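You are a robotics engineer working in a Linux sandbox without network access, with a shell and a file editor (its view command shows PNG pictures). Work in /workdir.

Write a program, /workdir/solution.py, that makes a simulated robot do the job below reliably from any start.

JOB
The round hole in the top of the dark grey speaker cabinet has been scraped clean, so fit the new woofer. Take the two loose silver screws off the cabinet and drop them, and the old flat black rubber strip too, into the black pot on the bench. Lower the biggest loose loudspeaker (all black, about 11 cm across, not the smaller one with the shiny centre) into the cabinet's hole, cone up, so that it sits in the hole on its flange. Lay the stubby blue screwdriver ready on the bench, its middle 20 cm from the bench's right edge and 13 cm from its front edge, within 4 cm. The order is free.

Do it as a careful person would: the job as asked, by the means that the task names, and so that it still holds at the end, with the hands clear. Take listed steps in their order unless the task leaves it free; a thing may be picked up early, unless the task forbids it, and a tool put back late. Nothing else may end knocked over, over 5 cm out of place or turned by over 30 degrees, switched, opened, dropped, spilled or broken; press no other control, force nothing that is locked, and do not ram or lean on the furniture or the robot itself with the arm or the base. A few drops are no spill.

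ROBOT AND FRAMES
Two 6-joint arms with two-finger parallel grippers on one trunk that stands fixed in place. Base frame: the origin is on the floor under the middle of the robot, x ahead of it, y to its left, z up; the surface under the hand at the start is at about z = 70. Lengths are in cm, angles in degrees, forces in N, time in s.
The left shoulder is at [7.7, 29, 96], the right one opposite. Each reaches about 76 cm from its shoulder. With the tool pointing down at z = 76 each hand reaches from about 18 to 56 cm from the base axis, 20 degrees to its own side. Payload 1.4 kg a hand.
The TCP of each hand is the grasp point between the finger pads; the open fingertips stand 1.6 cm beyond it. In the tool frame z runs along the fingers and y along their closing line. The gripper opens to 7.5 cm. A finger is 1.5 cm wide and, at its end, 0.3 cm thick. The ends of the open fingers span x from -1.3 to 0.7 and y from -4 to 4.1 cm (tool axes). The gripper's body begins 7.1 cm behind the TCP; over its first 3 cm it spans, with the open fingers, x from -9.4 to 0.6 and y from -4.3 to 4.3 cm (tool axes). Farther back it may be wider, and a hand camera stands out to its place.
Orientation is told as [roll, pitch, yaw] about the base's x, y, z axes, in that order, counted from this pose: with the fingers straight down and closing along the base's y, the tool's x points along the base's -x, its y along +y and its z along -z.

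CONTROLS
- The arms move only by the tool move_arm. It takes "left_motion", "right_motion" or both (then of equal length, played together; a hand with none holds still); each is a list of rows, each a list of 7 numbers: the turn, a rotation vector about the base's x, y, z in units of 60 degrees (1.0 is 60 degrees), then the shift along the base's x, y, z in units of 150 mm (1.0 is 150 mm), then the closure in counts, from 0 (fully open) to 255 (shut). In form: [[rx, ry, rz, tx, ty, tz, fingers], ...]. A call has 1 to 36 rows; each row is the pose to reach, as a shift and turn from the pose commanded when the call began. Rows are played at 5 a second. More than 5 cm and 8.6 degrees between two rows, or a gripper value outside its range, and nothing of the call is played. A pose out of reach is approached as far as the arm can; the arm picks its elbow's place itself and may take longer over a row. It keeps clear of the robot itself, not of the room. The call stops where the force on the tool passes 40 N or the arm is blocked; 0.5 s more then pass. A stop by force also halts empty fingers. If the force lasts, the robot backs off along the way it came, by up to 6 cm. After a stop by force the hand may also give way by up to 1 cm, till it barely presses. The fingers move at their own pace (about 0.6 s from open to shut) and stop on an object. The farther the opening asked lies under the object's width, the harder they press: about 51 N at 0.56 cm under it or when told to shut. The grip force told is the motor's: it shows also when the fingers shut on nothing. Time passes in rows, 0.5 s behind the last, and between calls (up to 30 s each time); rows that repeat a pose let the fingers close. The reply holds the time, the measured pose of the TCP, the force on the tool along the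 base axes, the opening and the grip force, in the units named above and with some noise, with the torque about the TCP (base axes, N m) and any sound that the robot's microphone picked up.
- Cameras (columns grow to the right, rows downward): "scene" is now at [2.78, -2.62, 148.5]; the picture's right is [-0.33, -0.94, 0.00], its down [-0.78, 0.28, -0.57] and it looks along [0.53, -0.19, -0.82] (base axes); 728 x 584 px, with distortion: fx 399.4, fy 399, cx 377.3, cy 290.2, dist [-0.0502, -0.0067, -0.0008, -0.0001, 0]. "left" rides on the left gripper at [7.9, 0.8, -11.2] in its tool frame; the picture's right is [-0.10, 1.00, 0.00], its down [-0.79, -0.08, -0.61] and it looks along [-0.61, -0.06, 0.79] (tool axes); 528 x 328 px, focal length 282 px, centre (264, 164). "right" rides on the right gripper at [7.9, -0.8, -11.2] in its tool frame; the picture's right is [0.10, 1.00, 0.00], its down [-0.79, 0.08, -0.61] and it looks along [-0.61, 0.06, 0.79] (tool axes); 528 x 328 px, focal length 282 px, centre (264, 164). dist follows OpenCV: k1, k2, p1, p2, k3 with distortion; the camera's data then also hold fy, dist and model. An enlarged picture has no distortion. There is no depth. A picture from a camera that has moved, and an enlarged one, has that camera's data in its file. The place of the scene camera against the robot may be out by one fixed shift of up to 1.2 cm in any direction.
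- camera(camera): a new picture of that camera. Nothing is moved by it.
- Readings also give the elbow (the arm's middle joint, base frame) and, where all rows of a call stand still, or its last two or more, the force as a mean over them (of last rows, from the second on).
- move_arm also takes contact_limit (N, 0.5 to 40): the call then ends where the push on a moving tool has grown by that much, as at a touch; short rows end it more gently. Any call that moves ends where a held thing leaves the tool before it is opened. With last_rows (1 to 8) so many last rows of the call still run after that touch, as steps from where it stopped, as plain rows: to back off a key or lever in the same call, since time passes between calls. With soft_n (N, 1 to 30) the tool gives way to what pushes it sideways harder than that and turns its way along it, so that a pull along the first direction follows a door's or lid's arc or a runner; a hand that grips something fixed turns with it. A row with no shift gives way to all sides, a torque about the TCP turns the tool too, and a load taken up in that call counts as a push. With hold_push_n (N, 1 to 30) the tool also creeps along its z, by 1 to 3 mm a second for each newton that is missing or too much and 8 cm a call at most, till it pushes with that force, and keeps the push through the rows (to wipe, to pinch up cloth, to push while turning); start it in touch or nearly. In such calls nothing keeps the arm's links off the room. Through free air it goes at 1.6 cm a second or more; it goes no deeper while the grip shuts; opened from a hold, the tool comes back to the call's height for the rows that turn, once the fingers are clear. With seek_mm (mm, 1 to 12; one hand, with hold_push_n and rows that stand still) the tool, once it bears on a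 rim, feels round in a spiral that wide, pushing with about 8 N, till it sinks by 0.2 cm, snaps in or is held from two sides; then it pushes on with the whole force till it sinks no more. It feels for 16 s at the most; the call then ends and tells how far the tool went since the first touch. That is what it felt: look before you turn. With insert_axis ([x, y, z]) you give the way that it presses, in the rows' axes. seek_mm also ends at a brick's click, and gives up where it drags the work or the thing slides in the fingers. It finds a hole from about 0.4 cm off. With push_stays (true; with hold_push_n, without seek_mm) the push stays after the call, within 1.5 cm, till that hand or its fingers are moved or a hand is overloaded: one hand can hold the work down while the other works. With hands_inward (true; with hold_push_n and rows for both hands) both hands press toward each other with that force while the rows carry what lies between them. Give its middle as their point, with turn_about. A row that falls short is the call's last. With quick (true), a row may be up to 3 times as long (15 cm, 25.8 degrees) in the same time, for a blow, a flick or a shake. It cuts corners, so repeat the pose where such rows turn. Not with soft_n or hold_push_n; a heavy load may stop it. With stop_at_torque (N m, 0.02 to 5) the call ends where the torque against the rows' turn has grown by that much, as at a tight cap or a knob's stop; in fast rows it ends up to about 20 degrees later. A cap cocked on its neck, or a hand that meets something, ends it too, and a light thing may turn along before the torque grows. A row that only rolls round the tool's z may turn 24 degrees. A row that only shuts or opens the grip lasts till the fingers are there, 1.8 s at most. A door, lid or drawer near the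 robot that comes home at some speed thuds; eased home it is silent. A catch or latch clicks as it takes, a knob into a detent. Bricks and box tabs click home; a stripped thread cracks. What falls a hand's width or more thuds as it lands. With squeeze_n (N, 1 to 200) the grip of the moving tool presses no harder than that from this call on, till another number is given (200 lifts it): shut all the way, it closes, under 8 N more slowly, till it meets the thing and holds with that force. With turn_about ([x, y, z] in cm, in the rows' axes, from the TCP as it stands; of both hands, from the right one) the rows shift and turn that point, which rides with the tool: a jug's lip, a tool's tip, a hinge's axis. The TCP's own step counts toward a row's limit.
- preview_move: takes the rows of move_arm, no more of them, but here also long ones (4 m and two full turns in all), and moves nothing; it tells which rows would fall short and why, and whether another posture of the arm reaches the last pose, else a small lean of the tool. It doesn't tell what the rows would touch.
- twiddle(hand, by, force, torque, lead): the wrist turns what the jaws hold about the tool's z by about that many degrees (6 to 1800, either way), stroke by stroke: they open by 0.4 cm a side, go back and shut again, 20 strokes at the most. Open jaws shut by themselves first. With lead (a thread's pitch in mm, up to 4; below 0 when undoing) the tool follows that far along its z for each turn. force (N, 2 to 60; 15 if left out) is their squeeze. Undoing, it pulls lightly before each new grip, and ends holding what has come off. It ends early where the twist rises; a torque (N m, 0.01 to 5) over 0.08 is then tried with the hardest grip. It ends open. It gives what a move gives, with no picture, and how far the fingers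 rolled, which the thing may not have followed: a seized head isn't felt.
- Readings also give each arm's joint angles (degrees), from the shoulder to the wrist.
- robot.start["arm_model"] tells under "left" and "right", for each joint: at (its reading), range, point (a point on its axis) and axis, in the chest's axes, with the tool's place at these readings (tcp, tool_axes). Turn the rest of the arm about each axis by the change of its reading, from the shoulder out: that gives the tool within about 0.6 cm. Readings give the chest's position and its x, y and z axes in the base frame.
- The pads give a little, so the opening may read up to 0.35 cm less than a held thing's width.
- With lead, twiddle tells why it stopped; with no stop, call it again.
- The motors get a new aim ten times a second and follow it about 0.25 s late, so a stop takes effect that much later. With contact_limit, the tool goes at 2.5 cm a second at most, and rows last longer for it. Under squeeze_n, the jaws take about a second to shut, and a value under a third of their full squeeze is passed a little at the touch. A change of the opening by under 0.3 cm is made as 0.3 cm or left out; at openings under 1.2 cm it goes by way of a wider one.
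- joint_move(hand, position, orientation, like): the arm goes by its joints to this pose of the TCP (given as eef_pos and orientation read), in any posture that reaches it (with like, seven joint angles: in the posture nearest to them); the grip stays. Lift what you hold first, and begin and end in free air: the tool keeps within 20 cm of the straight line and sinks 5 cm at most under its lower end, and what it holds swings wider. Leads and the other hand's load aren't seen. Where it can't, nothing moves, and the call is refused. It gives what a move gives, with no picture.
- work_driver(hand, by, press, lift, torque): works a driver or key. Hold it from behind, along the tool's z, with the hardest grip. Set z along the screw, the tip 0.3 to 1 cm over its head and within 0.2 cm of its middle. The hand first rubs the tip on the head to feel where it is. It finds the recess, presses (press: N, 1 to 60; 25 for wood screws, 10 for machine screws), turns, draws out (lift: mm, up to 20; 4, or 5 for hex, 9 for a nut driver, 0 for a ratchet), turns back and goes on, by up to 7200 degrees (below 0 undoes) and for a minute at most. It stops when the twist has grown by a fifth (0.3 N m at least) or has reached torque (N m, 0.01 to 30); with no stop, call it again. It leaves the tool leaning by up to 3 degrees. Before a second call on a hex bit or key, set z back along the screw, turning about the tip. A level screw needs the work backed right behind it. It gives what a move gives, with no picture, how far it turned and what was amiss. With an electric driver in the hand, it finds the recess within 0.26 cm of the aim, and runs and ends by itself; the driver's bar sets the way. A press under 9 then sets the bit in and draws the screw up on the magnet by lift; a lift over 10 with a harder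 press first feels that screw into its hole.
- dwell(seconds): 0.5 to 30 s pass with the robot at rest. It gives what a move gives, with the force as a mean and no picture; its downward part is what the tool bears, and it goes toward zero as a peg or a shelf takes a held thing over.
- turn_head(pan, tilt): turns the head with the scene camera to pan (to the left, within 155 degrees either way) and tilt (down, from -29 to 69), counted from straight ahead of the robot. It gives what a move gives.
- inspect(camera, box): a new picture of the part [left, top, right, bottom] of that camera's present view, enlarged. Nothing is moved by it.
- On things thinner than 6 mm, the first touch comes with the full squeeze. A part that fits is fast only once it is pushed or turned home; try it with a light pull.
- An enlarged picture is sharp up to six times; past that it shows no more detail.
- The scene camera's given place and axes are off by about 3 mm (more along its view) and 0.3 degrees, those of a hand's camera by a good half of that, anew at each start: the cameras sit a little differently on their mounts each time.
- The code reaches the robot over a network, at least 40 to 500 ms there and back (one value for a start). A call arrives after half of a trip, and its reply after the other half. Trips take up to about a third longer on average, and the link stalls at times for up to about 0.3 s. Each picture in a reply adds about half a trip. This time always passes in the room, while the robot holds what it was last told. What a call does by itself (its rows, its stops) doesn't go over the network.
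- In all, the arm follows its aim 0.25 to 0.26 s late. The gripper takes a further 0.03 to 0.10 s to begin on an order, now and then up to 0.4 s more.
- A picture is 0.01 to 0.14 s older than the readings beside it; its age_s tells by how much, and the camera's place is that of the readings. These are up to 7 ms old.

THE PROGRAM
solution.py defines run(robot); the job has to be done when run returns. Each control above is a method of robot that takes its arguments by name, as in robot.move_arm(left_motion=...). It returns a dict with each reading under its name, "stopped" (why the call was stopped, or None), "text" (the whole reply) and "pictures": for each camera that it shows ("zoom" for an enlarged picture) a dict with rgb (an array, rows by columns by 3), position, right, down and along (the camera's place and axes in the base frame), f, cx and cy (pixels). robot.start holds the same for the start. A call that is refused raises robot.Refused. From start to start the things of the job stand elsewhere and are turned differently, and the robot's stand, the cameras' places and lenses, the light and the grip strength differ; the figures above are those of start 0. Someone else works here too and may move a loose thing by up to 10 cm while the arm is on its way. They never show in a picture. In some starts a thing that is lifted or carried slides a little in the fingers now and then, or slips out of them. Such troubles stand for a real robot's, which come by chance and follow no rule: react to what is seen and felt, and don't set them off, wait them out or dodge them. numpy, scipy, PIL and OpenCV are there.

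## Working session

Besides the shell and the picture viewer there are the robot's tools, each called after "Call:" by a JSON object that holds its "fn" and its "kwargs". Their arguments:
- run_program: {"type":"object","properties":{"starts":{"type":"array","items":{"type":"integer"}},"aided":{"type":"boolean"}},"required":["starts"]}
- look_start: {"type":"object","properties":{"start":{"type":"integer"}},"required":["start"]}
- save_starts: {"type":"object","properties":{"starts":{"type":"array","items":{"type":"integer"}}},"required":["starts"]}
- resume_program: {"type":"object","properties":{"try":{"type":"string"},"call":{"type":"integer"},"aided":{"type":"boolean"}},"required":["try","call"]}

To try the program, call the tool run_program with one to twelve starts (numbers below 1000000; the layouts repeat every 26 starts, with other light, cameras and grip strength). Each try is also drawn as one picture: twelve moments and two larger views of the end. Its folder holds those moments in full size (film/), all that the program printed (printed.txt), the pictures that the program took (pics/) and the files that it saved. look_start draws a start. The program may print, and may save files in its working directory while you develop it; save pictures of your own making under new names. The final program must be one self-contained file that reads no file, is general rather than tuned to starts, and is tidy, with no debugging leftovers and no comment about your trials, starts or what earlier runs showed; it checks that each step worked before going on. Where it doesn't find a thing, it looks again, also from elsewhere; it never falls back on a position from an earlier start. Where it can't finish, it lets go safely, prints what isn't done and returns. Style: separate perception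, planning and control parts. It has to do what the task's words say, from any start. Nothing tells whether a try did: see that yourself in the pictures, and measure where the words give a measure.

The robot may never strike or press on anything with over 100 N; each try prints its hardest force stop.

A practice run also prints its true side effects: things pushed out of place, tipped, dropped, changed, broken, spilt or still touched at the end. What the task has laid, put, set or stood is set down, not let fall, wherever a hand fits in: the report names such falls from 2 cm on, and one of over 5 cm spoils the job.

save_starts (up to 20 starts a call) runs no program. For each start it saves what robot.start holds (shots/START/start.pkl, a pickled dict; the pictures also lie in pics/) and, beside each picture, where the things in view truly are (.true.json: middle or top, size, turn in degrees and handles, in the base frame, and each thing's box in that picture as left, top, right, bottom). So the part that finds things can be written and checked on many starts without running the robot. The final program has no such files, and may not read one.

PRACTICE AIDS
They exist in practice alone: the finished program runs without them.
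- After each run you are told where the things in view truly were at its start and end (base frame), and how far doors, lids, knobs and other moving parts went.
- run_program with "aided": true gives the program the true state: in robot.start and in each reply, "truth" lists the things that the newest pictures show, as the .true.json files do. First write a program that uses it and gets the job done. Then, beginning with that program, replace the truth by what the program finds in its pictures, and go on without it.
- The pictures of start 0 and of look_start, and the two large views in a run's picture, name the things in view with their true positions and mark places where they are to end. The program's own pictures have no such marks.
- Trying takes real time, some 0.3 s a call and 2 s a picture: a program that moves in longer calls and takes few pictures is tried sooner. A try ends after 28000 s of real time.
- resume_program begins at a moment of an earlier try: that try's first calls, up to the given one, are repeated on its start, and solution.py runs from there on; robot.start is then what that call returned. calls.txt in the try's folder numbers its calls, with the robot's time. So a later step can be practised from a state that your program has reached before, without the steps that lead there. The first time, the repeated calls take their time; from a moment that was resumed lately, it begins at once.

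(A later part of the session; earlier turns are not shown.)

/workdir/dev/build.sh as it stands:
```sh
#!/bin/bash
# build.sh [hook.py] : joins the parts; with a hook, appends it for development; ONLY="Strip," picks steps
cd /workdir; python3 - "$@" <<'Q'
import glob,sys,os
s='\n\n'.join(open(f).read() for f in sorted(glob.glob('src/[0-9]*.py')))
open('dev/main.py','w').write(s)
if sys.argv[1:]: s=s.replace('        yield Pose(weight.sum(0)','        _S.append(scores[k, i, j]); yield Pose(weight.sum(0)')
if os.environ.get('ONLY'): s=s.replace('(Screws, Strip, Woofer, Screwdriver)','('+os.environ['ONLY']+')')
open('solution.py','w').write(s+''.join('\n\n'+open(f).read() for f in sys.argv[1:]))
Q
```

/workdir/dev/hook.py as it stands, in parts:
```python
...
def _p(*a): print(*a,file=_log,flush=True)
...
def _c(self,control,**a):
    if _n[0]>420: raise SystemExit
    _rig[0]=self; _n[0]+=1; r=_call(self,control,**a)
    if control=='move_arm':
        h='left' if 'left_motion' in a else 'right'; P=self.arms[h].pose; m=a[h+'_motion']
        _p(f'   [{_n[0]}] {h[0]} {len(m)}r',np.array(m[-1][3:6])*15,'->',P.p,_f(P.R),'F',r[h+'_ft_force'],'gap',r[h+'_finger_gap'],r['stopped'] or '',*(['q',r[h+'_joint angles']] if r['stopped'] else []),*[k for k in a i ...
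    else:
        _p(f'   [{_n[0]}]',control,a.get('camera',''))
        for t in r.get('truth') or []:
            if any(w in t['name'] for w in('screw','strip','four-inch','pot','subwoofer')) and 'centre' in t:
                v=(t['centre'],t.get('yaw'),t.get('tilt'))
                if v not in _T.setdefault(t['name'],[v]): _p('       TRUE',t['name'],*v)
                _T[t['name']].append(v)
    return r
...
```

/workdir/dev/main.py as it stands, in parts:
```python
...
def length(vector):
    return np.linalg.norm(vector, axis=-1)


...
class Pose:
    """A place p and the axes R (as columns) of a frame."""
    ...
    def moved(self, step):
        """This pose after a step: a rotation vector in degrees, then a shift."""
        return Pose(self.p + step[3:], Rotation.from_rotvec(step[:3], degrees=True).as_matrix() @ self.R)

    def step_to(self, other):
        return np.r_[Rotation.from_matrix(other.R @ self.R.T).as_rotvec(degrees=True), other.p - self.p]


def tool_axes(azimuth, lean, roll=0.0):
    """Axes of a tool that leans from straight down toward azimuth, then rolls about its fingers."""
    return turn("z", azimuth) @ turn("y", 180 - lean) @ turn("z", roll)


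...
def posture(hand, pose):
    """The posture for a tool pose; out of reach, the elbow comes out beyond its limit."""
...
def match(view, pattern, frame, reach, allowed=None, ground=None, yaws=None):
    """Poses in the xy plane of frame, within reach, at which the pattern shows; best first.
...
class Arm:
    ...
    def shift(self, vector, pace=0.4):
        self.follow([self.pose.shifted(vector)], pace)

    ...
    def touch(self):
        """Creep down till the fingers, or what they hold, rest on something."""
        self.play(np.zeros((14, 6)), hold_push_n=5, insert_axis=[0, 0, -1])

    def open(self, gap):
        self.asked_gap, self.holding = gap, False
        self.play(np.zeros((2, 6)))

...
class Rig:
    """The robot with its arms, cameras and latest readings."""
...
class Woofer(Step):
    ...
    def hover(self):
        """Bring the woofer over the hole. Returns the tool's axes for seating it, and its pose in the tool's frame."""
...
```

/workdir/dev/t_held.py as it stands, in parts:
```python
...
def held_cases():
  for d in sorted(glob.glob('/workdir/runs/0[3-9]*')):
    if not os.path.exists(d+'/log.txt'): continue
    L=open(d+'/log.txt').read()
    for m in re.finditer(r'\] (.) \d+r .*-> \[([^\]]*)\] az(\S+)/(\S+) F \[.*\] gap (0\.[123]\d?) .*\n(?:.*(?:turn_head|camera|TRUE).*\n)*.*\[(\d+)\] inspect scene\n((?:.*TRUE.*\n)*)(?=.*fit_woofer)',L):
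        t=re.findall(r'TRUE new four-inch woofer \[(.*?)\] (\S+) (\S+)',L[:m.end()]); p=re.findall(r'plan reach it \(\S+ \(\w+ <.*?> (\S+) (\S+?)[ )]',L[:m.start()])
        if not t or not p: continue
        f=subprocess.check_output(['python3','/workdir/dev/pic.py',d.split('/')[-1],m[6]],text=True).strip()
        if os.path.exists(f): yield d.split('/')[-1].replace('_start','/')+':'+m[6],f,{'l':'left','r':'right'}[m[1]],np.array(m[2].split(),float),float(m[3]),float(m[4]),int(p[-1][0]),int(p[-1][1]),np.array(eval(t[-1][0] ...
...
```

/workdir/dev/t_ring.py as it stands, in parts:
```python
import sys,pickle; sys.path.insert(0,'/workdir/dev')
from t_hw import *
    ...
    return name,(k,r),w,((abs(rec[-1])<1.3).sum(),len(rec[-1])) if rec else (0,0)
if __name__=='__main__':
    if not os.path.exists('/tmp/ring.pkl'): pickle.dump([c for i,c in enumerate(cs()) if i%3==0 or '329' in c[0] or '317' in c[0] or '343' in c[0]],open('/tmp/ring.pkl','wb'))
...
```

```bash
cd /workdir; cat > dev/sag.py <<'Q'
import glob,re,sys,pickle; sys.path.insert(0,'/workdir/dev')
from main import *
np.set_printoptions(precision=2,suppress=True)
def rows(pat='0[3-9]*'):
  for d in sorted(glob.glob(f'/workdir/runs/{pat}/log.txt')):
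    cmd={}; stage=''; skew=roll=0
    for l in open(d):
        if l.startswith('## '): stage=l.split()[1]
        m=re.search(r'plan reach it \(\S+ \(\w+ <.*?> (\S+) (\S+?)[ )]',l)
        if m and 'Woofer' in stage: skew,roll=int(m[1]),int(m[2])
        m=re.match(r'   \[(\d+)\] (.) (\d+)r \[(.*?)\] -> \[(.*?)\] az(\S+)/(\S+) F \[(.*?)\] gap (\S+)(.*)',l)
        if not m: continue
        h=m[2]; s,p=(np.array(m[i].split(),float) for i in (4,5))
        if length(p[:2]-(15,52 if h=='l' else -52))<2: cmd[h]=p.copy(); prev=np.zeros(3); continue
        if h not in cmd: continue
        cmd[h]=cmd[h]+s; e=cmd[h]-p; b='blocked' in m[10]
        if 'Woofer' in stage and .1<float(m[9])<.45: yield dict(n=d.split('/')[-2].replace('_start','/')+':'+m[1],h={'l':'left','r':'right'}[h],p=p,az=float(m[6]),lean=float(m[7]),e=e,b=b,prev=prev,skew=skew,roll=roll,stage=stage,rows=int(m[3]),txt=m[10])
        prev=e
        if 'stopped' in m[10] or 'hold_push' in m[10]: del cmd[h]
if __name__=='__main__':
    R=list(rows()); print(len(R))
    for r in R:
        if r['b']: print('B',r['n'],r['rows'],r['txt'][:19],'prev',r['prev'],length(r['prev']).round(1),'after',length(r['e']).round(1))
    best={}
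    for r in R:
        if not r['b']: k=r['n'].split(':')[0]; best[k]=max(best.get(k,(0,)),(round(float(length(r['e'])),1),r['az']))
    print(sorted(((v,k) for k,v in best.items()),reverse=True)[:14]); print(np.percentile([v[0] for v in best.values()],[10,50,75,90]),len(best))
Q
python3 dev/sag.py
```

```text
1172
B 032/115:136 9  stopped in row 9 ( prev [0.05 0.09 6.05] 6.1 after 10.2
B 058/344:117 4  stopped in row 4 ( prev [-1.57 -1.11  4.95] 5.3 after 9.1
B 060/409:23 3  stopped in row 3 ( prev [-0.22 -0.59  5.46] 5.5 after 7.7
B 060/409:53 36  stopped in row 36  prev [0.78 0.02 3.04] 3.1 after 11.5
B 060/409:101 36  stopped in row 36  prev [-0.65  0.49  6.49] 6.5 after 12.0
[((16.1, -75.0), '049/236'), ((14.4, -83.0), '049/262'), ((11.3, -83.0), '052/318'), ((7.8, -60.0), '040/140'), ((7.7, -64.0), '032/117'), ((7.3, -60.0), '042/148'), ((7.1, -45.0), '047/190'), ((7.1, -55.0), '057/334'), ((7.0, -55.0), '058/342'), ((7.0, -66.0), '049/186'), ((7.0, -76.0), '049/179'), ((6.9, -49.0), '036/134'), ((6.9, -65.0), '057/327'), ((6.9, -75.0), '047/198')]
[3.22 5.2  5.8  6.9 ] 112
```

```bash
cd /workdir; python3 - <<'Q'
import sys; sys.path.insert(0,'dev')
from sag import *
import re
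R=list(rows())
def F(r):
    run,n=r['n'].split(':'); L=open('runs/'+run.replace('/','_start')+'/log.txt').read()
    return np.array(eval(re.search(r'\[%s\] .*F (\[.*?\])'%n,L)[1]))
S=[r for r in R if not r['b'] and 3<length(r['e'])<9]
for r in S: r['F']=F(r); r['q']=posture(r['h'],Pose(r['p'],tool_axes(r['az'],r['lean'],r['roll'])))
print(len(S)); 
for r in sorted(S,key=lambda r:-length(r['F']))[:8]: print(r['n'],r['F'],length(r['e']).round(1),r['q'][1:4].round())
print('elbow',[(r['n'],int(r['q'][2]),int(r['q'][1])) for r in sorted(S,key=lambda r:r['q'][2])[:12]])
Q
sed 's/stopped in row\(...\).*measured one/BLOCKED\1/' runs/060_start409/log.txt | grep -v "!!\|fit_woofer\|inspect\|##\|TRUE" | grep -B2 "BLOCKED" | sed 's/  */ /g; s/\[ /[/g' | cut -c1-165 | tail -18
```

```text
728
057/327:133 [-19.6   4.8  -3.6] 4.6 [ 70.  41. -21.]
047/190:48 [-18.5   4.9  -3.9] 5.5 [ 65.  51. -23.]
042/149:173 [-18.9   3.6  -1.8] 4.4 [ 70.  56. -33.]
060/409:22 [-18.5   4.5  -2.5] 5.5 [ 71.  49. -26.]
040/145:118 [15.7 -3.3 -8.9] 6.1 [ 64.  62. -33.]
060/409:88 [-12.1  12.6  -3.2] 4.7 [ 65.  51. -19.]
042/149:183 [15.5 -4.7 -7.2] 6.1 [ 59.  63. -28.]
042/148:117 [-16.5   2.   -4. ] 4.9 [ 64.  53. -23.]
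elbow [('042/152:139', 26, 83), ('042/152:140', 29, 82), ('040/140:108', 29, 77), ('042/152:143', 30, 87), ('042/152:145', 32, 89), ('042/152:144', 33, 86), ('042/152:146', 33, 88), ('034/117:86', 34, 72), ('042/152:142', 34, 82), ('042/152:141', 35, 82), ('040/143:120', 35, 71), ('046/171:118', 37, 72)]
 [23] l 3r [-0.09 -0.11 0.71] -> [71.56 2.44 94.51] az-75/87 F [-0.4, 0.2, -0.8] gap 0.19 BLOCKED 3 q [12.5, 71.6, 0.0, 49.6, -23.7, 27.5, -93.5]
 [24] l 10r [0.03 -0.01 7.23] -> [71.72 2.81 95.25] az-74/82 F [2.8, -0.2, -0.3] gap 0.19 BLOCKED 10 q [12.4, 69.3, 0.0, 45.6, -8.4, 29.0, -93.4]
--
 plan seat it from this grasp (4.38 <[67.86 3.34 88.02] y10 t92.0>)
 plan show it to the camera (1.86 <[67.86 3.34 103.02] y10 t92.0>)
 [53] l 36r [5.96 -20.26 14.07] -> [42.74 -9.83 93.56] az-58/44 F [0.0, -0.5, -2.6] gap 0.19 BLOCKED 36 q [50.2, 25.9, 0.0, 97.9, 12.2, 84.3, -89.2]
--
 [62] l 10r [-0.36 0.05 -3.77] -> [69.24 2.18 93.7 ] az-80/90 F [2.0, -0.1, -0.3] gap 0.19 
 [63] l 5r [0.16 0.27 -2.04] -> [69.27 2.28 93.61] az-80/90 F [-4.9, 1.1, -0.7] gap 0.19 
 [64] l 10r [-0.11 0.02 8.42] -> [68.78 2.54 91.82] az-80/85 F [-0.3, 0.8, -1.4] gap 0.19 BLOCKED 10 q [12.1, 68.5, 0.0, 58.4, -23.1, 22.5, -94.3]
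--
 plan seat it from this grasp (3.64 <[68.34 3.39 88.04] y15 t92.0>)
 plan show it to the camera (1.85 <[68.34 3.39 103.04] y15 t92.0>)
 [101] l 36r [5.9 8.59 1.3 ] -> [68.12 4.23 97.73] az-72/85 F [2.2, -0.6, -2.7] gap 0.15 BLOCKED 36 q [12.0, 54.9, 0.0, 68.9, -23.4, 30.1, -72.8]
 [102] l 10r [0.07 -0.01 7.38] -> [68.32 4.64 97.42] az-72/79 F [1.1, 0.6, -2.2] gap 0.13 BLOCKED 10 q [12.0, 54.8, 0.0, 61.4, -5.4, 32.2, -72.2]
 plan set it down (9.30 <[44. 10. 74.8] y45 t0.0>)
 [103] l 36r [-26.17 1.92 18.58] -> [42.1 6.21 115.78] az-36/53 F [4.9, -1.8, -1.6] gap 0.11 
 [104] l 36r [-2.92 -0.55 -31.67] -> [39.66 5.85 87.88] az33/72 F [0.6, 1.4, -1.0] gap 0.0 BLOCKED 36 q [58.2, 49.4, 0.0, 86.2, 48.2, 161.8, -3.8]
```

```bash
cd /workdir; cat > dev/x12.py <<'Q'
_cmd={}
_c1=Rig.call
def _c2(self,control,**a):
    if control=='move_arm':
        h='left' if 'left_motion' in a else 'right'; _cmd.setdefault(h,self.arms[h].reading)
    r=_c1(self,control,**a)
    if control=='move_arm':
        _cmd[h]=C=_cmd[h].moved(np.array(a[h+'_motion'][-1][:6])*(60,60,60,15,15,15)); P=self.arms[h].reading; e=P.step_to(C)
        if self.arms[h].holding: _p('   ERR',_n[0],'pos %.1f rot %.1f'%(length(e[3:]),length(e[:3])),'dq',(posture(h,C)-posture(h,P)).round(1),'B' if r['stopped'] else '')
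        if r['stopped']: _p('   TXT',r['text'].replace('\n',' | ')[:600]); raise SystemExit
    return r
Rig.call=_c2
def _put(self):
    arm=self.arm; self.hover()
    for k in range(3):
        for d in ((0,0,-1),(0,0,.5),(0,0,.5),(-1,0,0),(1,0,0),(0,0,1),(0,0,2)): arm.shift(np.array(d,float),.3)
    raise SystemExit
Woofer.put=_put
Q
ONLY="Woofer," bash dev/build.sh dev/hook.py dev/x12.py
```

```text
(no output)
```

Call:
{"fn": "resume_program", "kwargs": {"try": "059_start409", "call": 115}}

```text
start 409: the program ran to its end; ended at 302 s after 31 calls; force stops 0; side effects: new woofer is still touched; new woofer does not stay where it was left; picture: runs/061_start409/film.png
truly, at the start (base frame, cm): black rubber strip middle [37.5, 22.0, 70.1], turned 170.0 degrees; new four-inch woofer middle [34.9, 3.4, 72.4], turned 104.0 degrees; round woofer hole top [68.8, -3.7, 82.3], turned -54.0 degrees; stubby screwdriver middle [44.1, -11.8, 71.6], turned 157.0 degrees; repair bench top top [61.5, 39.8, 70.0], turned -90.0 degrees; low black pot middle [50.6, 25.3, 74.3], turned -59.0 degrees; iron socket switch middle [27.2, -5.0, 61.1], turned to -12.0 degrees (shut -12.0, open 12.0); pink repair ticket middle [59.0, 1.2, 70.1], its own corners [[60.1, 4.8, 70.0], [55.3, 1.2, 70.0], [57.9, -2.4, 70.0], [62.7, 1.1, 70.0]], 100% lying open; right bench drawer middle [42.5, 23.0, 59.7], slid to 0.0 (shut 0.0, open 28.0)
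truly, at the end (base frame, cm): new four-inch woofer middle [69.7, -2.8, 91.6], turned 44.0 degrees; round woofer hole top [68.8, -3.7, 82.3], turned -54.0 degrees; stubby screwdriver middle [44.1, -11.8, 71.6], turned 157.0 degrees; subwoofer cabinet middle [70.7, -2.3, 80.8], turned -54.0 degrees; red speaker wire middle [70.9, 10.4, 72.3]; black speaker wire middle [70.9, 10.8, 72.4]; pink repair ticket middle [59.0, 1.2, 70.1], its own corners [[60.1, 4.8, 70.0], [55.3, 1.2, 70.0], [57.9, -2.4, 70.0], [62.7, 1.1, 70.0]], 100% lying open; short cream wire middle [70.9, 25.1, 75.1], turned -90.0 degrees; black flat screwdriver middle [78.3, -17.6, 72.9], turned -83.0 degrees; terminal tag middle [66.4, 26.8, 75.1], turned -40.0 degrees; small black driver middle [85.2, 25.5, 77.4], turned -110.0 degrees; white cable middle [86.1, 21.8, 73.8]; three-inch woofer middle [69.9, 29.4, 76.7], turned -78.0 degrees; white crocodile clip middle [78.3, 27.9, 75.3], turned -82.0 degrees; small four-ohm driver middle [89.0, 23.8, 77.4], turned -10.0 degrees; speaker magnet middle [92.9, 17.8, 75.6], turned -90.0 degrees
truly, parts that move: iron socket switch turns from -12 (shut) to 12 (open) degrees: -12 at the start, -12 to -12 on the way, -12 at the end; right bench drawer slides from 0 (shut) to 280 (open) mm: 0 at the start, 0 to 0 on the way, 0 at the end; lighter key slides from 0 (shut) to 4 (open) mm: -0 at the start, -0 to -0 on the way, -0 at the end
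CUT
```

```bash
cd /workdir; grep "ERR\|TXT" runs/061_start409/log.txt | cut -c1-330
```

```text
   ERR 17 pos 3.2 rot 4.6 dq [ 0.2 -2.4 -1.   1.2  4.5  1.1] 
   ERR 18 pos 5.8 rot 9.1 dq [ 0.4 -2.6 -2.2 -4.3 -0.   0.9] 
   ERR 19 pos 5.2 rot 9.7 dq [ 0.3 -1.4 -2.4 -5.2 -1.4  0.8] 
   ERR 21 pos 4.3 rot 8.6 dq [ 0.4 -1.6 -1.4 -4.1 -1.4  1.6] 
   ERR 22 pos 5.6 rot 9.6 dq [ 0.4 -2.  -2.7 -3.8 -1.3  1.2] 
   ERR 23 pos 6.0 rot 9.9 dq [ 0.3 -2.1 -3.  -3.6 -1.3  1.2] 
   ERR 24 pos 7.2 rot 11.4 dq [-0.  -3.9 -1.3 -5.  -0.8  1.2] 
   ERR 25 pos 4.5 rot 8.3 dq [ 0.3 -0.6 -3.8 -2.8 -1.2  1.2] 
   ERR 26 pos 6.1 rot 10.0 dq [ 0.2 -2.1 -3.5 -2.8 -1.2  1.7] 
   ERR 27 pos 6.5 rot 10.2 dq [ 0.3 -2.8 -2.9 -2.7 -1.2  1.9] 
   ERR 28 pos 5.0 rot 9.4 dq [ 0.2 -1.9 -1.6 -4.5 -1.1  1.4] 
   ERR 29 pos 10.4 rot 17.6 dq [ 0.3 -4.  -4.1 -7.6 -2.2  2. ] B
   TXT time_s: 302.3 | left_eef_pos: [70.45, 3.83, 95.67] | left_orientation: [84.3, -19.3, -163.1] | left_ft_force: [1.1, 0.1, -2.4] | left_torque: [0.3, -0.23, 0.0] | left_finger_gap: 0.19 | left_grasp_force: 53.5 | left_joint angles: [11.5, 64.7, 0.0, 55.2, -18.0, 27.0, -81.3] | left_elbow: [31.39, 24.9, 107.31] | right_eef_p
```

```bash
cd /workdir && ls && cat dev/build.sh && wc -l src/* && cat src/6_job.py
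```

```text
data
dev
pics
runs
shots
solution.py
src
start0
#!/bin/bash
# build.sh [hook.py] : joins the parts; with a hook, appends it for development; ONLY="Strip," picks steps
cd /workdir; python3 - "$@" <<'Q'
import glob,sys,os
s='\n\n'.join(open(f).read() for f in sorted(glob.glob('src/[0-9]*.py')))
open('dev/main.py','w').write(s)
if sys.argv[1:]: s=s.replace('        yield Pose(weight.sum(0)','        _S.append(scores[k, i, j]); yield Pose(weight.sum(0)')
if os.environ.get('ONLY'): s=s.replace('(Screws, Strip, Woofer, Screwdriver)','('+os.environ['ONLY']+')')
open('solution.py','w').write(s+''.join('\n\n'+open(f).read() for f in sys.argv[1:]))
Q
  228 src/1_geometry.py
  500 src/2_perception.py
  382 src/3_planning.py
  178 src/4_control.py
  111 src/5_skills.py
  390 src/6_job.py
 1789 total
# --------------------------------------------------------------------------
# The job
# --------------------------------------------------------------------------

SCREW_COUNT = 2
EAR_GRIP, BASKET_GRIP = 0.145, 0.45      # on the woofer's flange, the fingers' gap reads between these
DRIVER_PLACE, DRIVER_TOLERANCE = {"front edge": 13.0, "right edge": 20.0}, 2.0


class Step:
    """A step of the job: a thing is taken and put in its place until a look shows that it is done."""
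    name = aim = ""
    attempts = 4
    outline = np.linspace((-4, 0, 0), (4, 0, 0), 5)     # holds whatever is laid on the bench, in its frame

    def __init__(self, worker):
        self.worker, self.rig, self.scene = worker, worker.rig, worker.scene
        self.arm, self.failures = None, 0
        self.origin, self.grip = None, None     # where the thing was taken from, and the tool's pose in its frame

    def finish(self):
        """Tells whether the step is done in the end."""
        try:
            for _ in range(self.attempts):
                if self.done():
                    return True
                self.attempt()
            return self.done()
        except Failed as trouble:
            print(f"{self.name}: {trouble}")
            return False

    def attempt(self):
        self.arm = None
        try:
            self.act()
        except Failed as trouble:
            if not self.arm:        # no hand can get at it as things stand
                raise
            print(f"{self.name}: {trouble}")
            self.failures += 1
            self.let_go()

    def act(self):
        self.take()
        for _ in range(3):
            try:
                return self.put()
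            except Failed as trouble:
                if not self.arm.holding:
                    raise
                print(f"{self.name}: {trouble}")
                self.arm.lift(7)
        raise Failed("it has to be taken anew")

    def let_go(self):
        """Leave the hand empty and clear, whatever it was doing."""
        for _ in range(3):
            with suppress(Failed):
                if self.arm and self.arm.holding:
                    self.set_down()
                elif self.arm:
                    self.withdraw()
                return

    def choose(self, options):
        """The best way to take the thing; after repeated failures, one of the next best."""
        chance, spread = np.random.default_rng(self.failures), 2.0 * (self.failures > 1)
        return cheapest(((cost + spread * chance.random(), way) for cost, way in options), "reach it")

    def close_in(self, gap):
        """Look at the thing with the hand's camera, and return the grasp as that camera sees it."""
        known, pattern = self.scene.poses[self.name], ON_BENCH[self.name]
        self.worker.travel(self.arm, viewing(known.p, (known @ self.grip).R, CLOSE_VIEW))
        yaws = known.yaw + np.linspace(-22.5, 22.5, 7)
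        self.origin = next(find_on_bench(self.rig.look(self.arm.hand), pattern, known.p, 4.5, yaws=yaws), None)
        if not self.origin:
            raise Failed("it is not where it was")
        self.arm.open(gap)
        return self.origin @ self.grip

    def withdraw(self):
        self.arm.loosen()
        self.arm.lift(5)

    def space(self):
        return Space(self.arm.hand, self.scene.blocks(), self.arm.gap + 2, ("bench", self.name))

    def resting_options(self):
        return [(cost + length(spot - self.origin.p) / 20, pose) for spot in self.scene.free_spots()
                for cost, pose in laying_options(self.space(), self.origin, self.grip, spot)]

    def set_down(self):
        self.lay(cheapest(self.resting_options(), "set it down"))

    def lay(self, pose):
        arm = self.arm
        space = replace(self.space(), load=((self.grip.inverse().apply(self.outline), 2.0),))
        arm.follow(space.low_route(arm.pose, (pose @ self.grip).shifted(3.5 * UP)), 0.6)
        arm.move((pose @ self.grip).shifted(2 * UP), 0.3)
        arm.touch()
        arm.open(arm.gap + 2)
        self.scene.poses[self.name] = pose
        arm.shift(7 * UP, 0.3)


class IntoPot(Step):
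    """Something is dropped into the pot. It counts once the fingers have let it go inside the rim."""
    dropped = 0
    drop_lean, drop_point = 30, FINGERTIP
    pot_lost = False

    def pinch_up(self, places):
        """Take a thin thing off the bench, at one of the places along it, with the fingertips on the wood."""
        hand, self.grip = self.choose(pinching_options(self.scene, self.scene.poses[self.name], places))
        arm = self.arm = self.worker.ready(hand)
        arm.move(self.close_in(PINCH_GAP).shifted(2 * UP), 0.3)
        arm.grip_on_ground(1.8, GENTLE_SQUEEZE)
        arm.lift(6)

    def put(self):
        arm, confirmed = self.arm, self.pot_lost
        if self.pot_lost:
            self.worker.survey("pot")
        pot = self.scene.poses["pot"]
        axes = cheapest(drop_options(self.scene, arm.hand, self.drop_lean), "reach the pot")
        self.worker.travel(arm, over_pot(pot, axes))
        for height in (3, -2):
            seen = fit_ring(self.rig.look(arm.hand), pot, POT_RING, reach=4.5)
            if seen:
                pot, confirmed = arm.level(seen, seen.yaw), True
            self.pot_lost = not confirmed
            if self.pot_lost:
                raise Failed("the pot is not where it was")
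            arm.move(tool_at(pot.p + height * UP, axes, self.drop_point), 0.6, tries=1)
        arm.open(arm.gap + 1.5)
        self.dropped += 1
        arm.shift(9 * UP)


class Screws(IntoPot):
    name, aim, attempts = "screw", "both screws in the pot", 7
    loose = ()

    def done(self):
        self.worker.survey("pot", *{"cabinet"} - set(self.scene.poses))
        cabinet = self.scene.poses["cabinet"]
        view = self.worker.inspect(cabinet.p, 13)
        self.loose = [screw for screw in screws_on_cabinet(view, cabinet, SHINING_SCREW) if screw.upright]
        if self.dropped >= SCREW_COUNT:
            return not self.loose
        self.loose = self.loose or screws_on_cabinet(view, cabinet, SCREW_ON_PANEL)
        if not self.loose:
            self.worker.survey(self.name)
        return False

    def take(self):
        if self.loose:
            self.take_from_cabinet()
        else:
            self.pinch_up((0,))

    def take_from_cabinet(self):
        cabinet, screw = self.scene.poses["cabinet"], self.loose[0]
        hand, axes = self.choose(screw_options(self.scene, cabinet, self.loose, SIDE))
        arm = self.arm = self.worker.ready(hand, SCREW_GAP)
        self.worker.travel(arm, plan_overlook(self.scene, hand, cabinet.apply(screw.head / 2), bearing(axes[:, 2]), 28))
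        seen = fit_ring(self.rig.look_closely(hand, cabinet.p, 9), cabinet, HOLE_RING, reach=4.5)
        if not seen:
            raise Failed("the cabinet is not where it was")
        cabinet = arm.level(seen, seen.yaw)
        _, axes = self.choose(screw_options(self.scene, cabinet, self.loose, [hand]))
        head = self.sight(cabinet, screw.head, axes) if screw.upright else None
        if head is None:
            slide = 0.8 * at_height(axes[:, 2], 0)      # leaning fingers slide on by this much as they touch
            arm.move(screw_grasp(cabinet.apply(screw.lying.p), axes, SCREW_RADIUS).shifted(1.3 * UP - slide), 0.2)
            arm.touch()
        else:
            arm.move(screw_grasp(head, axes, HEAD_DEPTH).shifted(2 * UP), 0.2)
            arm.move(screw_grasp(head, axes, HEAD_DEPTH), 0.25, pace=0.15, tries=2)
        arm.grip(1.6)
        self.origin, self.grip = Pose.level(at_height(arm.pose.p, BENCH_Z)), tool_at(UP, tool_axes(0, 10))
        arm.lift(5)
        arm.shift(-10 * heading(self.scene.bench.yaw), 0.6)     # away from the hole

    def sight(self, cabinet, place, axes):
        """Where the head of a screw is that should stand at a place in the cabinet's frame, or None."""
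        self.arm.move(screw_view(self.arm.hand, cabinet.apply(place), axes), 0.6)
        seen = fit_ring(self.rig.look(self.arm.hand), cabinet, HOLE_RING)
        if seen and length(seen.p - cabinet.p) < 1:
            cabinet = seen
        view = self.rig.look_closely(self.arm.hand, cabinet.apply(place), 3)
        head = sight_screw(view, cabinet.apply(place), 1.5)
        if head is None:
            return None
        cabinet = cabinet @ Pose.level((0, 0, 0), bearing(cabinet.local(head)) - bearing(place))
        return view.origin + unit(head - view.origin) * length(cabinet.apply(place) - view.origin)


class Strip(IntoPot):
    name, aim = "strip", "the rubber strip in the pot"

    def done(self):
        return self.name not in self.worker.survey("pot", *([] if self.dropped else [self.name]))

    def take(self):
        self.pinch_up((-2, 0, 2))
        self.drop_lean = np.clip(40 - np.degrees(np.arcsin(self.grip.R[2, 0])), 30, 50)     # to go in end first
        self.drop_point = (FINGERTIP + self.grip.inverse().p) / 2


class Woofer(Step):
    name, aim, attempts = "woofer", "the woofer in the cabinet's hole", 5
    skew = roll = azimuth = 0       # of the hand that holds it
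    lifted = askew = False

    def done(self):
        if self.lifted:
            self.worker.park()
            cabinet = self.scene.poses["cabinet"]
            view = self.worker.inspect(cabinet.p, 11)
            seen = fit_woofer(view, spun(cabinet.shifted(0.3 * UP), 45), 4)
            if seen and length(seen.p - cabinet.p) < 1.5 and seen.tilt < 5:
                return True
            self.askew = hole_filling(view, cabinet) > 0.3 and not self.askew
        if not self.askew:
            self.worker.survey("cabinet", self.name)
        return False

    def act(self):
        if self.askew:      # where it tips out of the fingers, its magnet lands on the rim on the hand's side
            self.push(nudging_options(self.scene, self.azimuth))
        elif toppled(self.scene.poses[self.name]):
            self.push(righting_options(self.scene, self.scene.poses[self.name]))
        else:
            super().act()

    def take(self):
        woofer = self.origin = self.scene.poses[self.name]
        hand, self.grip, self.skew, self.roll, lift = self.choose(woofer_options(self.scene, woofer))
        arm = self.arm = self.worker.ready(hand)
        self.worker.travel(arm, woofer_view(woofer, woofer @ self.grip))
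        grasp = arm.level(self.find(woofer), woofer.yaw) @ self.grip
        grasp = Pose(arm.as_read(grasp).p, grasp.R)     # the joints are to keep to their planned angles
        arm.open(WOOFER_GAP)
        self.worker.travel(arm, backed_off(grasp, 3), 0.6)
        arm.settle(backed_off(grasp, 3), 0.3)
        arm.move(grasp, 0.3, pace=0.2, tries=2)
        self.pinch()
        del self.scene.poses[self.name]
        self.lifted = True
        arm.shift(13 * lift, 0.3)

    def find(self, woofer):
        """The woofer as the hand's camera sees it. A fingertip may hide an eyelet, so in doubt it looks twice."""
        arm = self.arm
        seen = seek_woofer(self.rig.look_closely(arm.hand, woofer.p, 11), woofer)
        if not seen or length(woofer.step_to(seen)[:3]) > 8:
            arm.follow([arm.pose @ Pose(np.zeros(3), turn("y", -4))])
            seen = seek_woofer(self.rig.look_closely(arm.hand, woofer.p, 11), woofer)
        if not seen:
            raise Failed("it is not where it was")
        return seen

    def pinch(self):
        """Tip the woofer with the lower finger under an ear, and shut the fingers on the flange there.

        Their gap tells where they are: too far in, on the basket, or too far out, on the thin ear alone.
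        """
        arm = self.arm
        ahead = heading(bearing(arm.pose.R[:, 2]))
        arm.shift(tipping(arm.pose), 0.2)
        arm.grip(WOOFER_GAP)
        for tried in range(7):
            if arm.gap < BASKET_GRIP and (arm.gap > EAR_GRIP or tried > 3):
                return
            step = 0.4 if arm.gap < BASKET_GRIP else -0.5
            arm.open(arm.gap + 0.6)
            arm.move(arm.pose.shifted(step * ahead), 0.2, tries=2)
            arm.grip(WOOFER_GAP)
        arm.loosen()
        raise Failed("the fingers don't find its flange")

    def sight(self):
        """The woofer's pose in the tool's frame, as the head camera sees it: it may have swivelled in the fingers."""
        tool, expected = self.arm.pose, woofer_in_hand(self.skew, self.roll, droop=10)
        seen = fit_held_woofer(self.worker.inspect(tool.apply(expected.p), 11), tool @ expected, 6)
        if not seen:
            return expected
        skew = wrap(bearing(tool.R[:, 2]) - bearing(seen.p - tool.p))
        if abs(skew - self.skew) > 20:
            self.skew = round(skew)
        return tool.inverse() @ seen

    def hover(self):
        """Bring the woofer over the hole. Returns the tool's axes for seating it, and its pose in the tool's frame."""
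        arm, load = self.arm, woofer_load(self.skew, self.roll)
        seats = seating_options(self.scene, arm.hand, self.skew, self.roll)
        above = cheapest(coming_from(arm.pose, arm.hand, seats), "seat it from this grasp").shifted(HOVER * UP)
        self.azimuth = bearing(above.apply(woofer_in_hand(self.skew, self.roll).p) - above.p)
        self.worker.travel(arm, plan_showing(self.scene, arm.hand, above, load), 0.5, load)
        held = self.sight()
        if length((arm.pose.p - above.p)[:2]) > 6:
            self.worker.travel(arm, above, 0.5, load)
        return above.R, held

    def put(self):
        arm, skew = self.arm, self.skew
        if not any(seating_options(self.scene, arm.hand, skew, self.roll)):
            self.set_down()
            return
        axes, held = self.hover()
        if self.skew != skew:
            axes, held = self.hover()
        for height, depth in ((10, 4), (6.5, 4), (3.5, 2), (1.2, 0)):   # centre the part that is to pass the rim
            goal = tool_at(self.scene.poses["cabinet"].p + (height - depth) * UP, axes, held.apply(-depth * UP))
            arm.move(goal, 0.4, pace=0.2, tries=1)
            if length(arm.pose.p - goal.p) > 2:
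                raise Failed("it does not go down into the hole")
        self.release()

    def push(self, options):
        hand, (above, outside, inside) = self.choose(options)
        arm = self.arm = self.worker.ready(hand, 0.0)
        self.worker.travel(arm, above)
        arm.move(outside, 0.4)
        arm.follow([inside], 0.1)
        arm.follow([outside, above], 0.15)

    def release(self):
        """Lower the hand till it bears no weight, and slide the fingers off the ear."""
        arm = self.arm
        arm.shift(-3.2 * UP, 0.15)
        arm.open(1.3)
        back = -unit(at_height(arm.pose.R[:, 2], 0))
        arm.shift(4 * back, 0.08)
        arm.shift(6 * UP + back)

    def withdraw(self):
        self.arm.loosen()
        self.arm.follow([backed_off(self.arm.pose, 3), backed_off(self.arm.pose, 4).shifted(3 * UP)], 0.4)

    def set_down(self):
        """Stand the woofer where it is easy to take to the cabinet."""
        def options():
            for cost, pose in ranked(self.resting_options())[:60:3]:
                ways = woofer_options(self.scene, pose, skews=(-20, 0, 20))
                yield cost + min((cost for cost, _ in ways), default=2 * SECOND_GRASP), pose

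        arm, pose = self.arm, cheapest(options(), "set it down")
        self.worker.travel(arm, (pose @ self.grip).shifted(10 * UP), 0.5, woofer_load(self.skew, self.roll))
        arm.move((pose @ self.grip).shifted(3.5 * UP), 1.0, pace=0.2, tries=1)
        self.scene.poses[self.name] = pose
        self.release()


class Screwdriver(Step):
    name, aim = "screwdriver", "the screwdriver in its place on the bench"
    offset = None       # from where the survey saw the screwdriver to where the hand found it

    def done(self):
        self.worker.survey(*EDGES, self.name)
        return length((self.scene.poses[self.name].p - self.scene.bench.point(DRIVER_PLACE))[:2]) < DRIVER_TOLERANCE

    def take(self):
        driver = self.scene.poses[self.name]
        hand, self.grip = self.choose(screwdriver_options(self.scene, driver, self.scene.bench.point(DRIVER_PLACE)))
        arm = self.arm = self.worker.ready(hand)
        grasp = self.close_in(DRIVER_GAP)
        self.offset = self.origin.p - driver.p
        arm.move(backed_off(grasp, 4), 0.3)
        arm.move(backed_off(grasp, 1), 0.5, pace=0.2, tries=1)
        arm.grip_on_ground(4.4)
        del self.scene.poses[self.name]
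        arm.move(backed_off(grasp, 4), 1.0, tries=2)

    def put(self):
        goal = self.scene.bench.point(DRIVER_PLACE) + self.offset
        self.lay(cheapest(laying_options(self.space(), self.origin, self.grip, goal), "lay it in its place"))


def run(robot):
    worker = Worker(robot)
    steps = [step(worker) for step in (Screws, Strip, Woofer, Screwdriver)]
    for _ in range(3):
        steps = [step for step in steps if not step.finish()]
    with suppress(Failed):
        worker.park()
    for step in steps:
        print("Not done:", step.aim)
```

```bash
cd /workdir && cat src/4_control.py src/5_skills.py
```

```text
# --------------------------------------------------------------------------
# Control: moving the arms and taking pictures
# --------------------------------------------------------------------------

ROW_SHIFT, ROW_TURN, MOST_ROWS = 3.6, 7.0, 36
EMPTY_GAP, FULL_SQUEEZE, GENTLE_SQUEEZE = 0.06, 200, 30
FRICTION_LAG = np.array([0.21, 0.62, 0.25, 0.23, 0.25, 0.27])    # by how much each joint trails its aim


class Arm:
    """One arm. Steps are reckoned from where it is, so what its soft joints sag stays made up for."""

    def __init__(self, rig, hand):
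        self.rig, self.hand = rig, hand
        self.asked_gap = FULL_GAP
        self.holding = False
        self.lag = np.zeros(6)
        self.misreading = np.eye(3)     # the turn from the hand's axes as read to its true ones, where known
        self.camera_shift = camera_shift(View(hand, rig.readings["pictures"][hand]), self.reading)

    @property
    def reading(self):
        readings = self.rig.readings
        return Pose(np.array(readings[self.hand + "_eef_pos"], float),
                    turn("xyz", readings[self.hand + "_orientation"]) @ tool_axes(0, 0))

    @property
    def pose(self):
        return bent(self.hand, self.reading, self.misreading)

    def as_read(self, pose):
        return bent(self.hand, pose, self.misreading.T)

    @property
    def gap(self):
        return self.rig.readings[self.hand + "_finger_gap"]

    def solids(self):
        joints, _ = skeleton(self.hand, posture(self.hand, self.pose))
        return (finger_solids(self.pose, self.gap) + arm_solids(joints, self.pose)
                + [(np.array([joints[0] - 5 * UP, joints[1]]), 6.0)])

    def level(self, seen, yaw):
        """The true pose of a level thing that the hand's camera has seen; any tilt in it is the hand's own."""
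        place = self.pose.local(seen.p)
        self.misreading = turn("z", yaw) @ seen.R.T @ self.misreading
        return Pose.level(self.pose.apply(place), yaw)

    def play(self, steps, **options):
        closure = 255 * (1 - self.asked_gap / FULL_GAP)
        rows = [[*map(float, step / (60, 60, 60, 15, 15, 15)), closure] for step in steps]
        stopped = self.rig.call("move_arm", **{self.hand + "_motion": rows}, **options)["stopped"]
        if self.holding and self.gap < EMPTY_GAP:
            self.holding = False
            raise Failed("it slipped out of the fingers")
        if stopped:
            raise Failed(f"the {self.hand} arm was stopped: {stopped}")

    def follow(self, path, pace=1.0):
        """Pass through the poses, easing in and out of each call."""
        path = [self.reading, *map(self.as_read, path)]
        steps = np.array([here.step_to(there) for here, there in zip(path, path[1:])])
        rows = np.cumsum(np.r_[0, np.maximum(length(steps[:, :3]) / ROW_TURN, length(steps[:, 3:]) / ROW_SHIFT)])

        def pose_at(row):
            share, index = np.modf(np.interp(row, rows, np.linspace(0, len(steps) - 1e-9, len(rows))))
            return path[int(index)].moved(share * steps[int(index)])

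        stops = np.linspace(0, rows[-1], int(rows[-1] / 24) + 2)
        for first, last in zip(stops, stops[1:]):
            count = min(int(np.pi / 2 * (last - first) / pace) + 3, MOST_ROWS)
            eased = (1 - np.cos(np.linspace(0, np.pi, count + 1))) / 2
            self.lead([pose_at(row) for row in first + (last - first) * eased])

    def lead(self, poses):
        """One call from the first pose through the others, each joint aimed ahead by its friction."""
        postures = [posture(self.hand, pose) for pose in poses]
        lags = [self.lag]
        for change in np.diff(postures, axis=0):
            lags.append((lags[-1] + (2 * change).clip(-0.6, 0.6)).clip(-FRICTION_LAG, FRICTION_LAG))
        start, *aims = (skeleton(self.hand, angles + lag - self.lag)[1] for angles, lag in zip(postures, lags))
        expected = posture(self.hand, self.reading) + postures[-1] - postures[0]
        self.play([start.step_to(aim) for aim in aims])
        self.lag = (lags[-1] + expected - posture(self.hand, self.reading)).clip(-FRICTION_LAG, FRICTION_LAG)

    def shift(self, vector, pace=0.4):
        self.follow([self.pose.shifted(vector)], pace)

    def settle(self, goal, tolerance, tries=4):
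        """Work off what friction has left between the tool and goal."""
        for _ in range(tries):
            error = self.pose.step_to(goal)
            if length(error[3:]) < tolerance and length(error[:3]) < 3:
                break
            self.follow([self.pose.moved(0.7 * error)], 0.4)

    def move(self, goal, tolerance, pace=0.4, tries=4):
        self.follow([goal], pace)
        self.settle(goal, tolerance, tries)

    def lift(self, height):
        """Rise by height, also where the aim lay far below what the hand rested on."""
        self.move(self.pose.shifted(height * UP), 0.25 * height, tries=2)

    def touch(self):
        """Creep down till the fingers, or what they hold, rest on something."""
        self.play(np.zeros((14, 6)), hold_push_n=5, insert_axis=[0, 0, -1])

    def open(self, gap):
        self.asked_gap, self.holding = gap, False
        self.play(np.zeros((2, 6)))

    def loosen(self):
        self.open(max(self.asked_gap, min(self.gap + 1, FULL_GAP)))

    def grip(self, thickest, squeeze=FULL_SQUEEZE):
        self.asked_gap = 0.0
        self.play(np.zeros((5, 6)), squeeze_n=squeeze)
        self.holding = EMPTY_GAP <= self.gap <= thickest
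        if not self.holding:
            raise Failed(f"the fingers shut to {self.gap} cm")

    def grip_on_ground(self, width, squeeze=FULL_SQUEEZE):
        """Grip a thing narrower than width as low as the ground lets both fingertips come."""
        self.touch()
        self.open(width)
        self.touch()
        self.grip(width - 0.1, squeeze)


class Rig:
    """The robot with its arms, cameras and latest readings."""

    def __init__(self, robot):
        self.robot, self.readings = robot, dict(robot.start)
        self.arms = {hand: Arm(self, hand) for hand in SIDE}
        self.wide_views = {}

    def call(self, control, **arguments):
        try:
            reply = getattr(self.robot, control)(**arguments)
        except self.robot.Refused as refusal:
            raise Failed(f"{control} was refused: {refusal}") from refusal
        self.readings.update(reply)
        return reply

    def turn_head(self, pan, tilt):
        if length(np.subtract(self.readings["head pan, tilt"], (pan, tilt))) > 1:
            self.call("turn_head", pan=pan, tilt=tilt)
            self.wide_views.pop("scene", None)

    def mount(self, camera):
        return self.arms[camera].pose if camera in self.arms else Pose.level((0, 0, 0))

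    def view(self, camera, picture, enlarged):
        if camera in self.arms:
            arm = self.arms[camera]
            picture = picture | {axis: arm.misreading @ picture[axis] for axis in ("right", "down", "along")}
            picture["position"] = arm.pose.apply(arm.reading.local(picture["position"]) + arm.camera_shift)
            return View(camera, picture, arm.solids()[:3] + [(PLATE_POINTS, 0.5)], (3.0, 1.5))
        solids = [solid for arm in self.arms.values() for solid in arm.solids()]
        return View(camera, picture, solids + [(PLATE_POINTS, 1.0)], (0.3, 0.7 if enlarged else 0.01))

    def look(self, camera):
        view = self.view(camera, self.call("camera", camera=camera)["pictures"][camera], enlarged=False)
        self.wide_views[camera] = view, self.mount(camera)
        return view

    def look_closely(self, camera, point, reach):
        """An enlarged view of what lies within reach of point."""
        if camera not in self.wide_views:
            self.look(camera)
        wide, mount = self.wide_views[camera]
        point = mount.apply(self.mount(camera).local(point))
        half = wide.size * np.clip(reach * wide.scale(point) / wide.size[1], 1 / 12, 1 / 2)
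        middle = np.nan_to_num(wide.project(point)).clip(half, wide.size - half)
        box = [int(edge) for edge in (*(middle - half), *(middle + half))]
        return self.view(camera, self.call("inspect", camera=camera, box=box)["pictures"]["zoom"], enlarged=True)
# --------------------------------------------------------------------------
# Skills: getting about and looking round
# --------------------------------------------------------------------------

AHEAD = Pose.level((45, 0, BENCH_Z))
HEAD_TURNS = ((0, 54), (-35, 60), (35, 60))                     # counted from straight across the bench
BLIND_SPOTS = np.array([(x, y + aside, BENCH_Z) for x, aside in ((26, 0), (22, 10))
                        for y in (-3, -45, -24, 18)])           # where the plate is in the head's way
ON_BENCH = {"woofer": WOOFER, "screwdriver": DRIVER, "strip": STRIP, "screw": SCREW_ON_WOOD}


class Worker:
    """The robot, together with what it knows of the scene."""

    def __init__(self, robot):
        self.rig, self.scene = Rig(robot), Scene()

    def travel(self, arm, goal, pace=1.0, load=()):
        """Bring an arm to goal round whatever is in the way."""
        arm.misreading = np.eye(3)
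        arm.follow(Space(arm.hand, self.scene.blocks(), arm.gap, load=load).route(arm.pose, goal), pace)

    def park(self, but=None):
        for arm in self.rig.arms.values():
            if arm is not but and length(arm.pose.p - parking(arm.hand).p) > 5:
                self.travel(arm, parking(arm.hand))

    def ready(self, hand, gap=FULL_GAP):
        """An arm with its fingers set, the other one out of its way."""
        arm = self.rig.arms[hand]
        self.park(but=arm)
        arm.open(gap)
        return arm

    def inspect(self, point, reach):
        """An enlarged view from the head, which turns toward point unless it has that well in view."""
        sight, (pan, tilt) = unit(point - EYE), self.rig.readings["head pan, tilt"]
        if sight @ tool_axes(pan, 90 - tilt)[:, 2] < np.cos(np.radians(27)):
            self.rig.turn_head(bearing(sight), 50)
        return self.rig.look_closely("scene", point, reach)

    def head_views(self):
        """Views of the bench from the head, with the arms out of the way."""
        self.park()
        for pan, tilt in HEAD_TURNS:
            self.rig.turn_head(self.scene.bench.yaw + pan, tilt)
            yield self.rig.look("scene")

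    def hand_views(self):
        """Views from the hands of what the head can't see."""
        for spot in BLIND_SPOTS:
            hand, pose = plan_look_down(self.scene, spot)
            if not self.rig.arms[hand].holding:
                self.travel(self.ready(hand), pose)
                yield self.rig.look(hand)

    def survey(self, *wanted):
        """Note where things are, from as many views as it takes to see the wanted ones. Returns the names seen."""
        seen = set(self.scene.bench.edges) - set(wanted)
        things = [name for name in ON_BENCH if name != "screw" or name in wanted]
        for views in (self.head_views, self.hand_views):
            for view in views():
                seen |= {name for name in ("pot", "cabinet") if name not in seen and self.note(name, view)}
                if "cabinet" in self.scene.poses:
                    seen |= {name for name in things if name not in seen and self.note(name, view)}
                    seen |= {name for name in EDGES if name not in seen and self.note_edge(name, view, seen)}
                if seen.issuperset(wanted):
                    return seen
            if "cabinet" not in (seen if "cabinet" in wanted else self.scene.poses):
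                break       # the arms could run into it
        raise Failed("can't find the " + " and the ".join(set(wanted) - seen))

    def note(self, name, view):
        if name == "pot":
            pose = find_ring(view, POT, POT_RING, AHEAD, 60)
        elif name == "cabinet":
            pose = self.find_cabinet(view)
        else:
            pose = self.find_thing(ON_BENCH[name], view)
        if pose:
            if not self.scene.poses:
                self.scene.bench.yaw = bench_yaw(view, pose.p)
            self.scene.poses[name] = pose if toppled(pose) else Pose.level(pose.p, pose.yaw)
        return bool(pose)

    def note_edge(self, name, view, seen):
        """Where the screwdriver shows too, the edge is reckoned from it, so that the camera's error drops out."""
        bench, (middle, reach) = self.scene.bench, self.scene.edge_area(name)
        edge = find_edge(view, middle, bench.inward(name), reach)
        if edge:
            if view.camera == "scene":
                bench.yaw = wrap(edge.yaw - EDGES[name])
            driver = "screwdriver" in seen and confirm(view, DRIVER, self.scene.poses["screwdriver"].p)
            bench.edges[name] = edge.p + (self.scene.poses["screwdriver"].p - driver.p if driver else 0)
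        return bool(edge)

    def find_cabinet(self, view):
        """The cabinet's pose if its hole shows, and a closer look finds that at the right height; else None."""
        hole = find_ring(view, HOLE, HOLE_RING, AHEAD, 60)
        close = hole and self.rig.look_closely(view.camera, hole.p, 13)
        hole = hole and fit_ring(close, hole, HOLE_RING)
        return Pose.level(hole.p, cabinet_yaw(close, hole.p)) if hole and lies_like(hole, HOLE) else None

    def find_thing(self, pattern, view):
        """The pose of a thing on the bench that also stands up to a closer look, or None."""
        area = self.scene.bare if pattern is SCREW_ON_WOOD else self.scene.beside_pot
        for rough in islice(find_on_bench(view, pattern, AHEAD.p, 50, area), 4):
            pose = confirm(self.rig.look_closely(view.camera, rough.p, 10), pattern, rough.p)
            if pose:
                return Pose(at_height(pose.p, pattern.z), pose.R)
        return None
```

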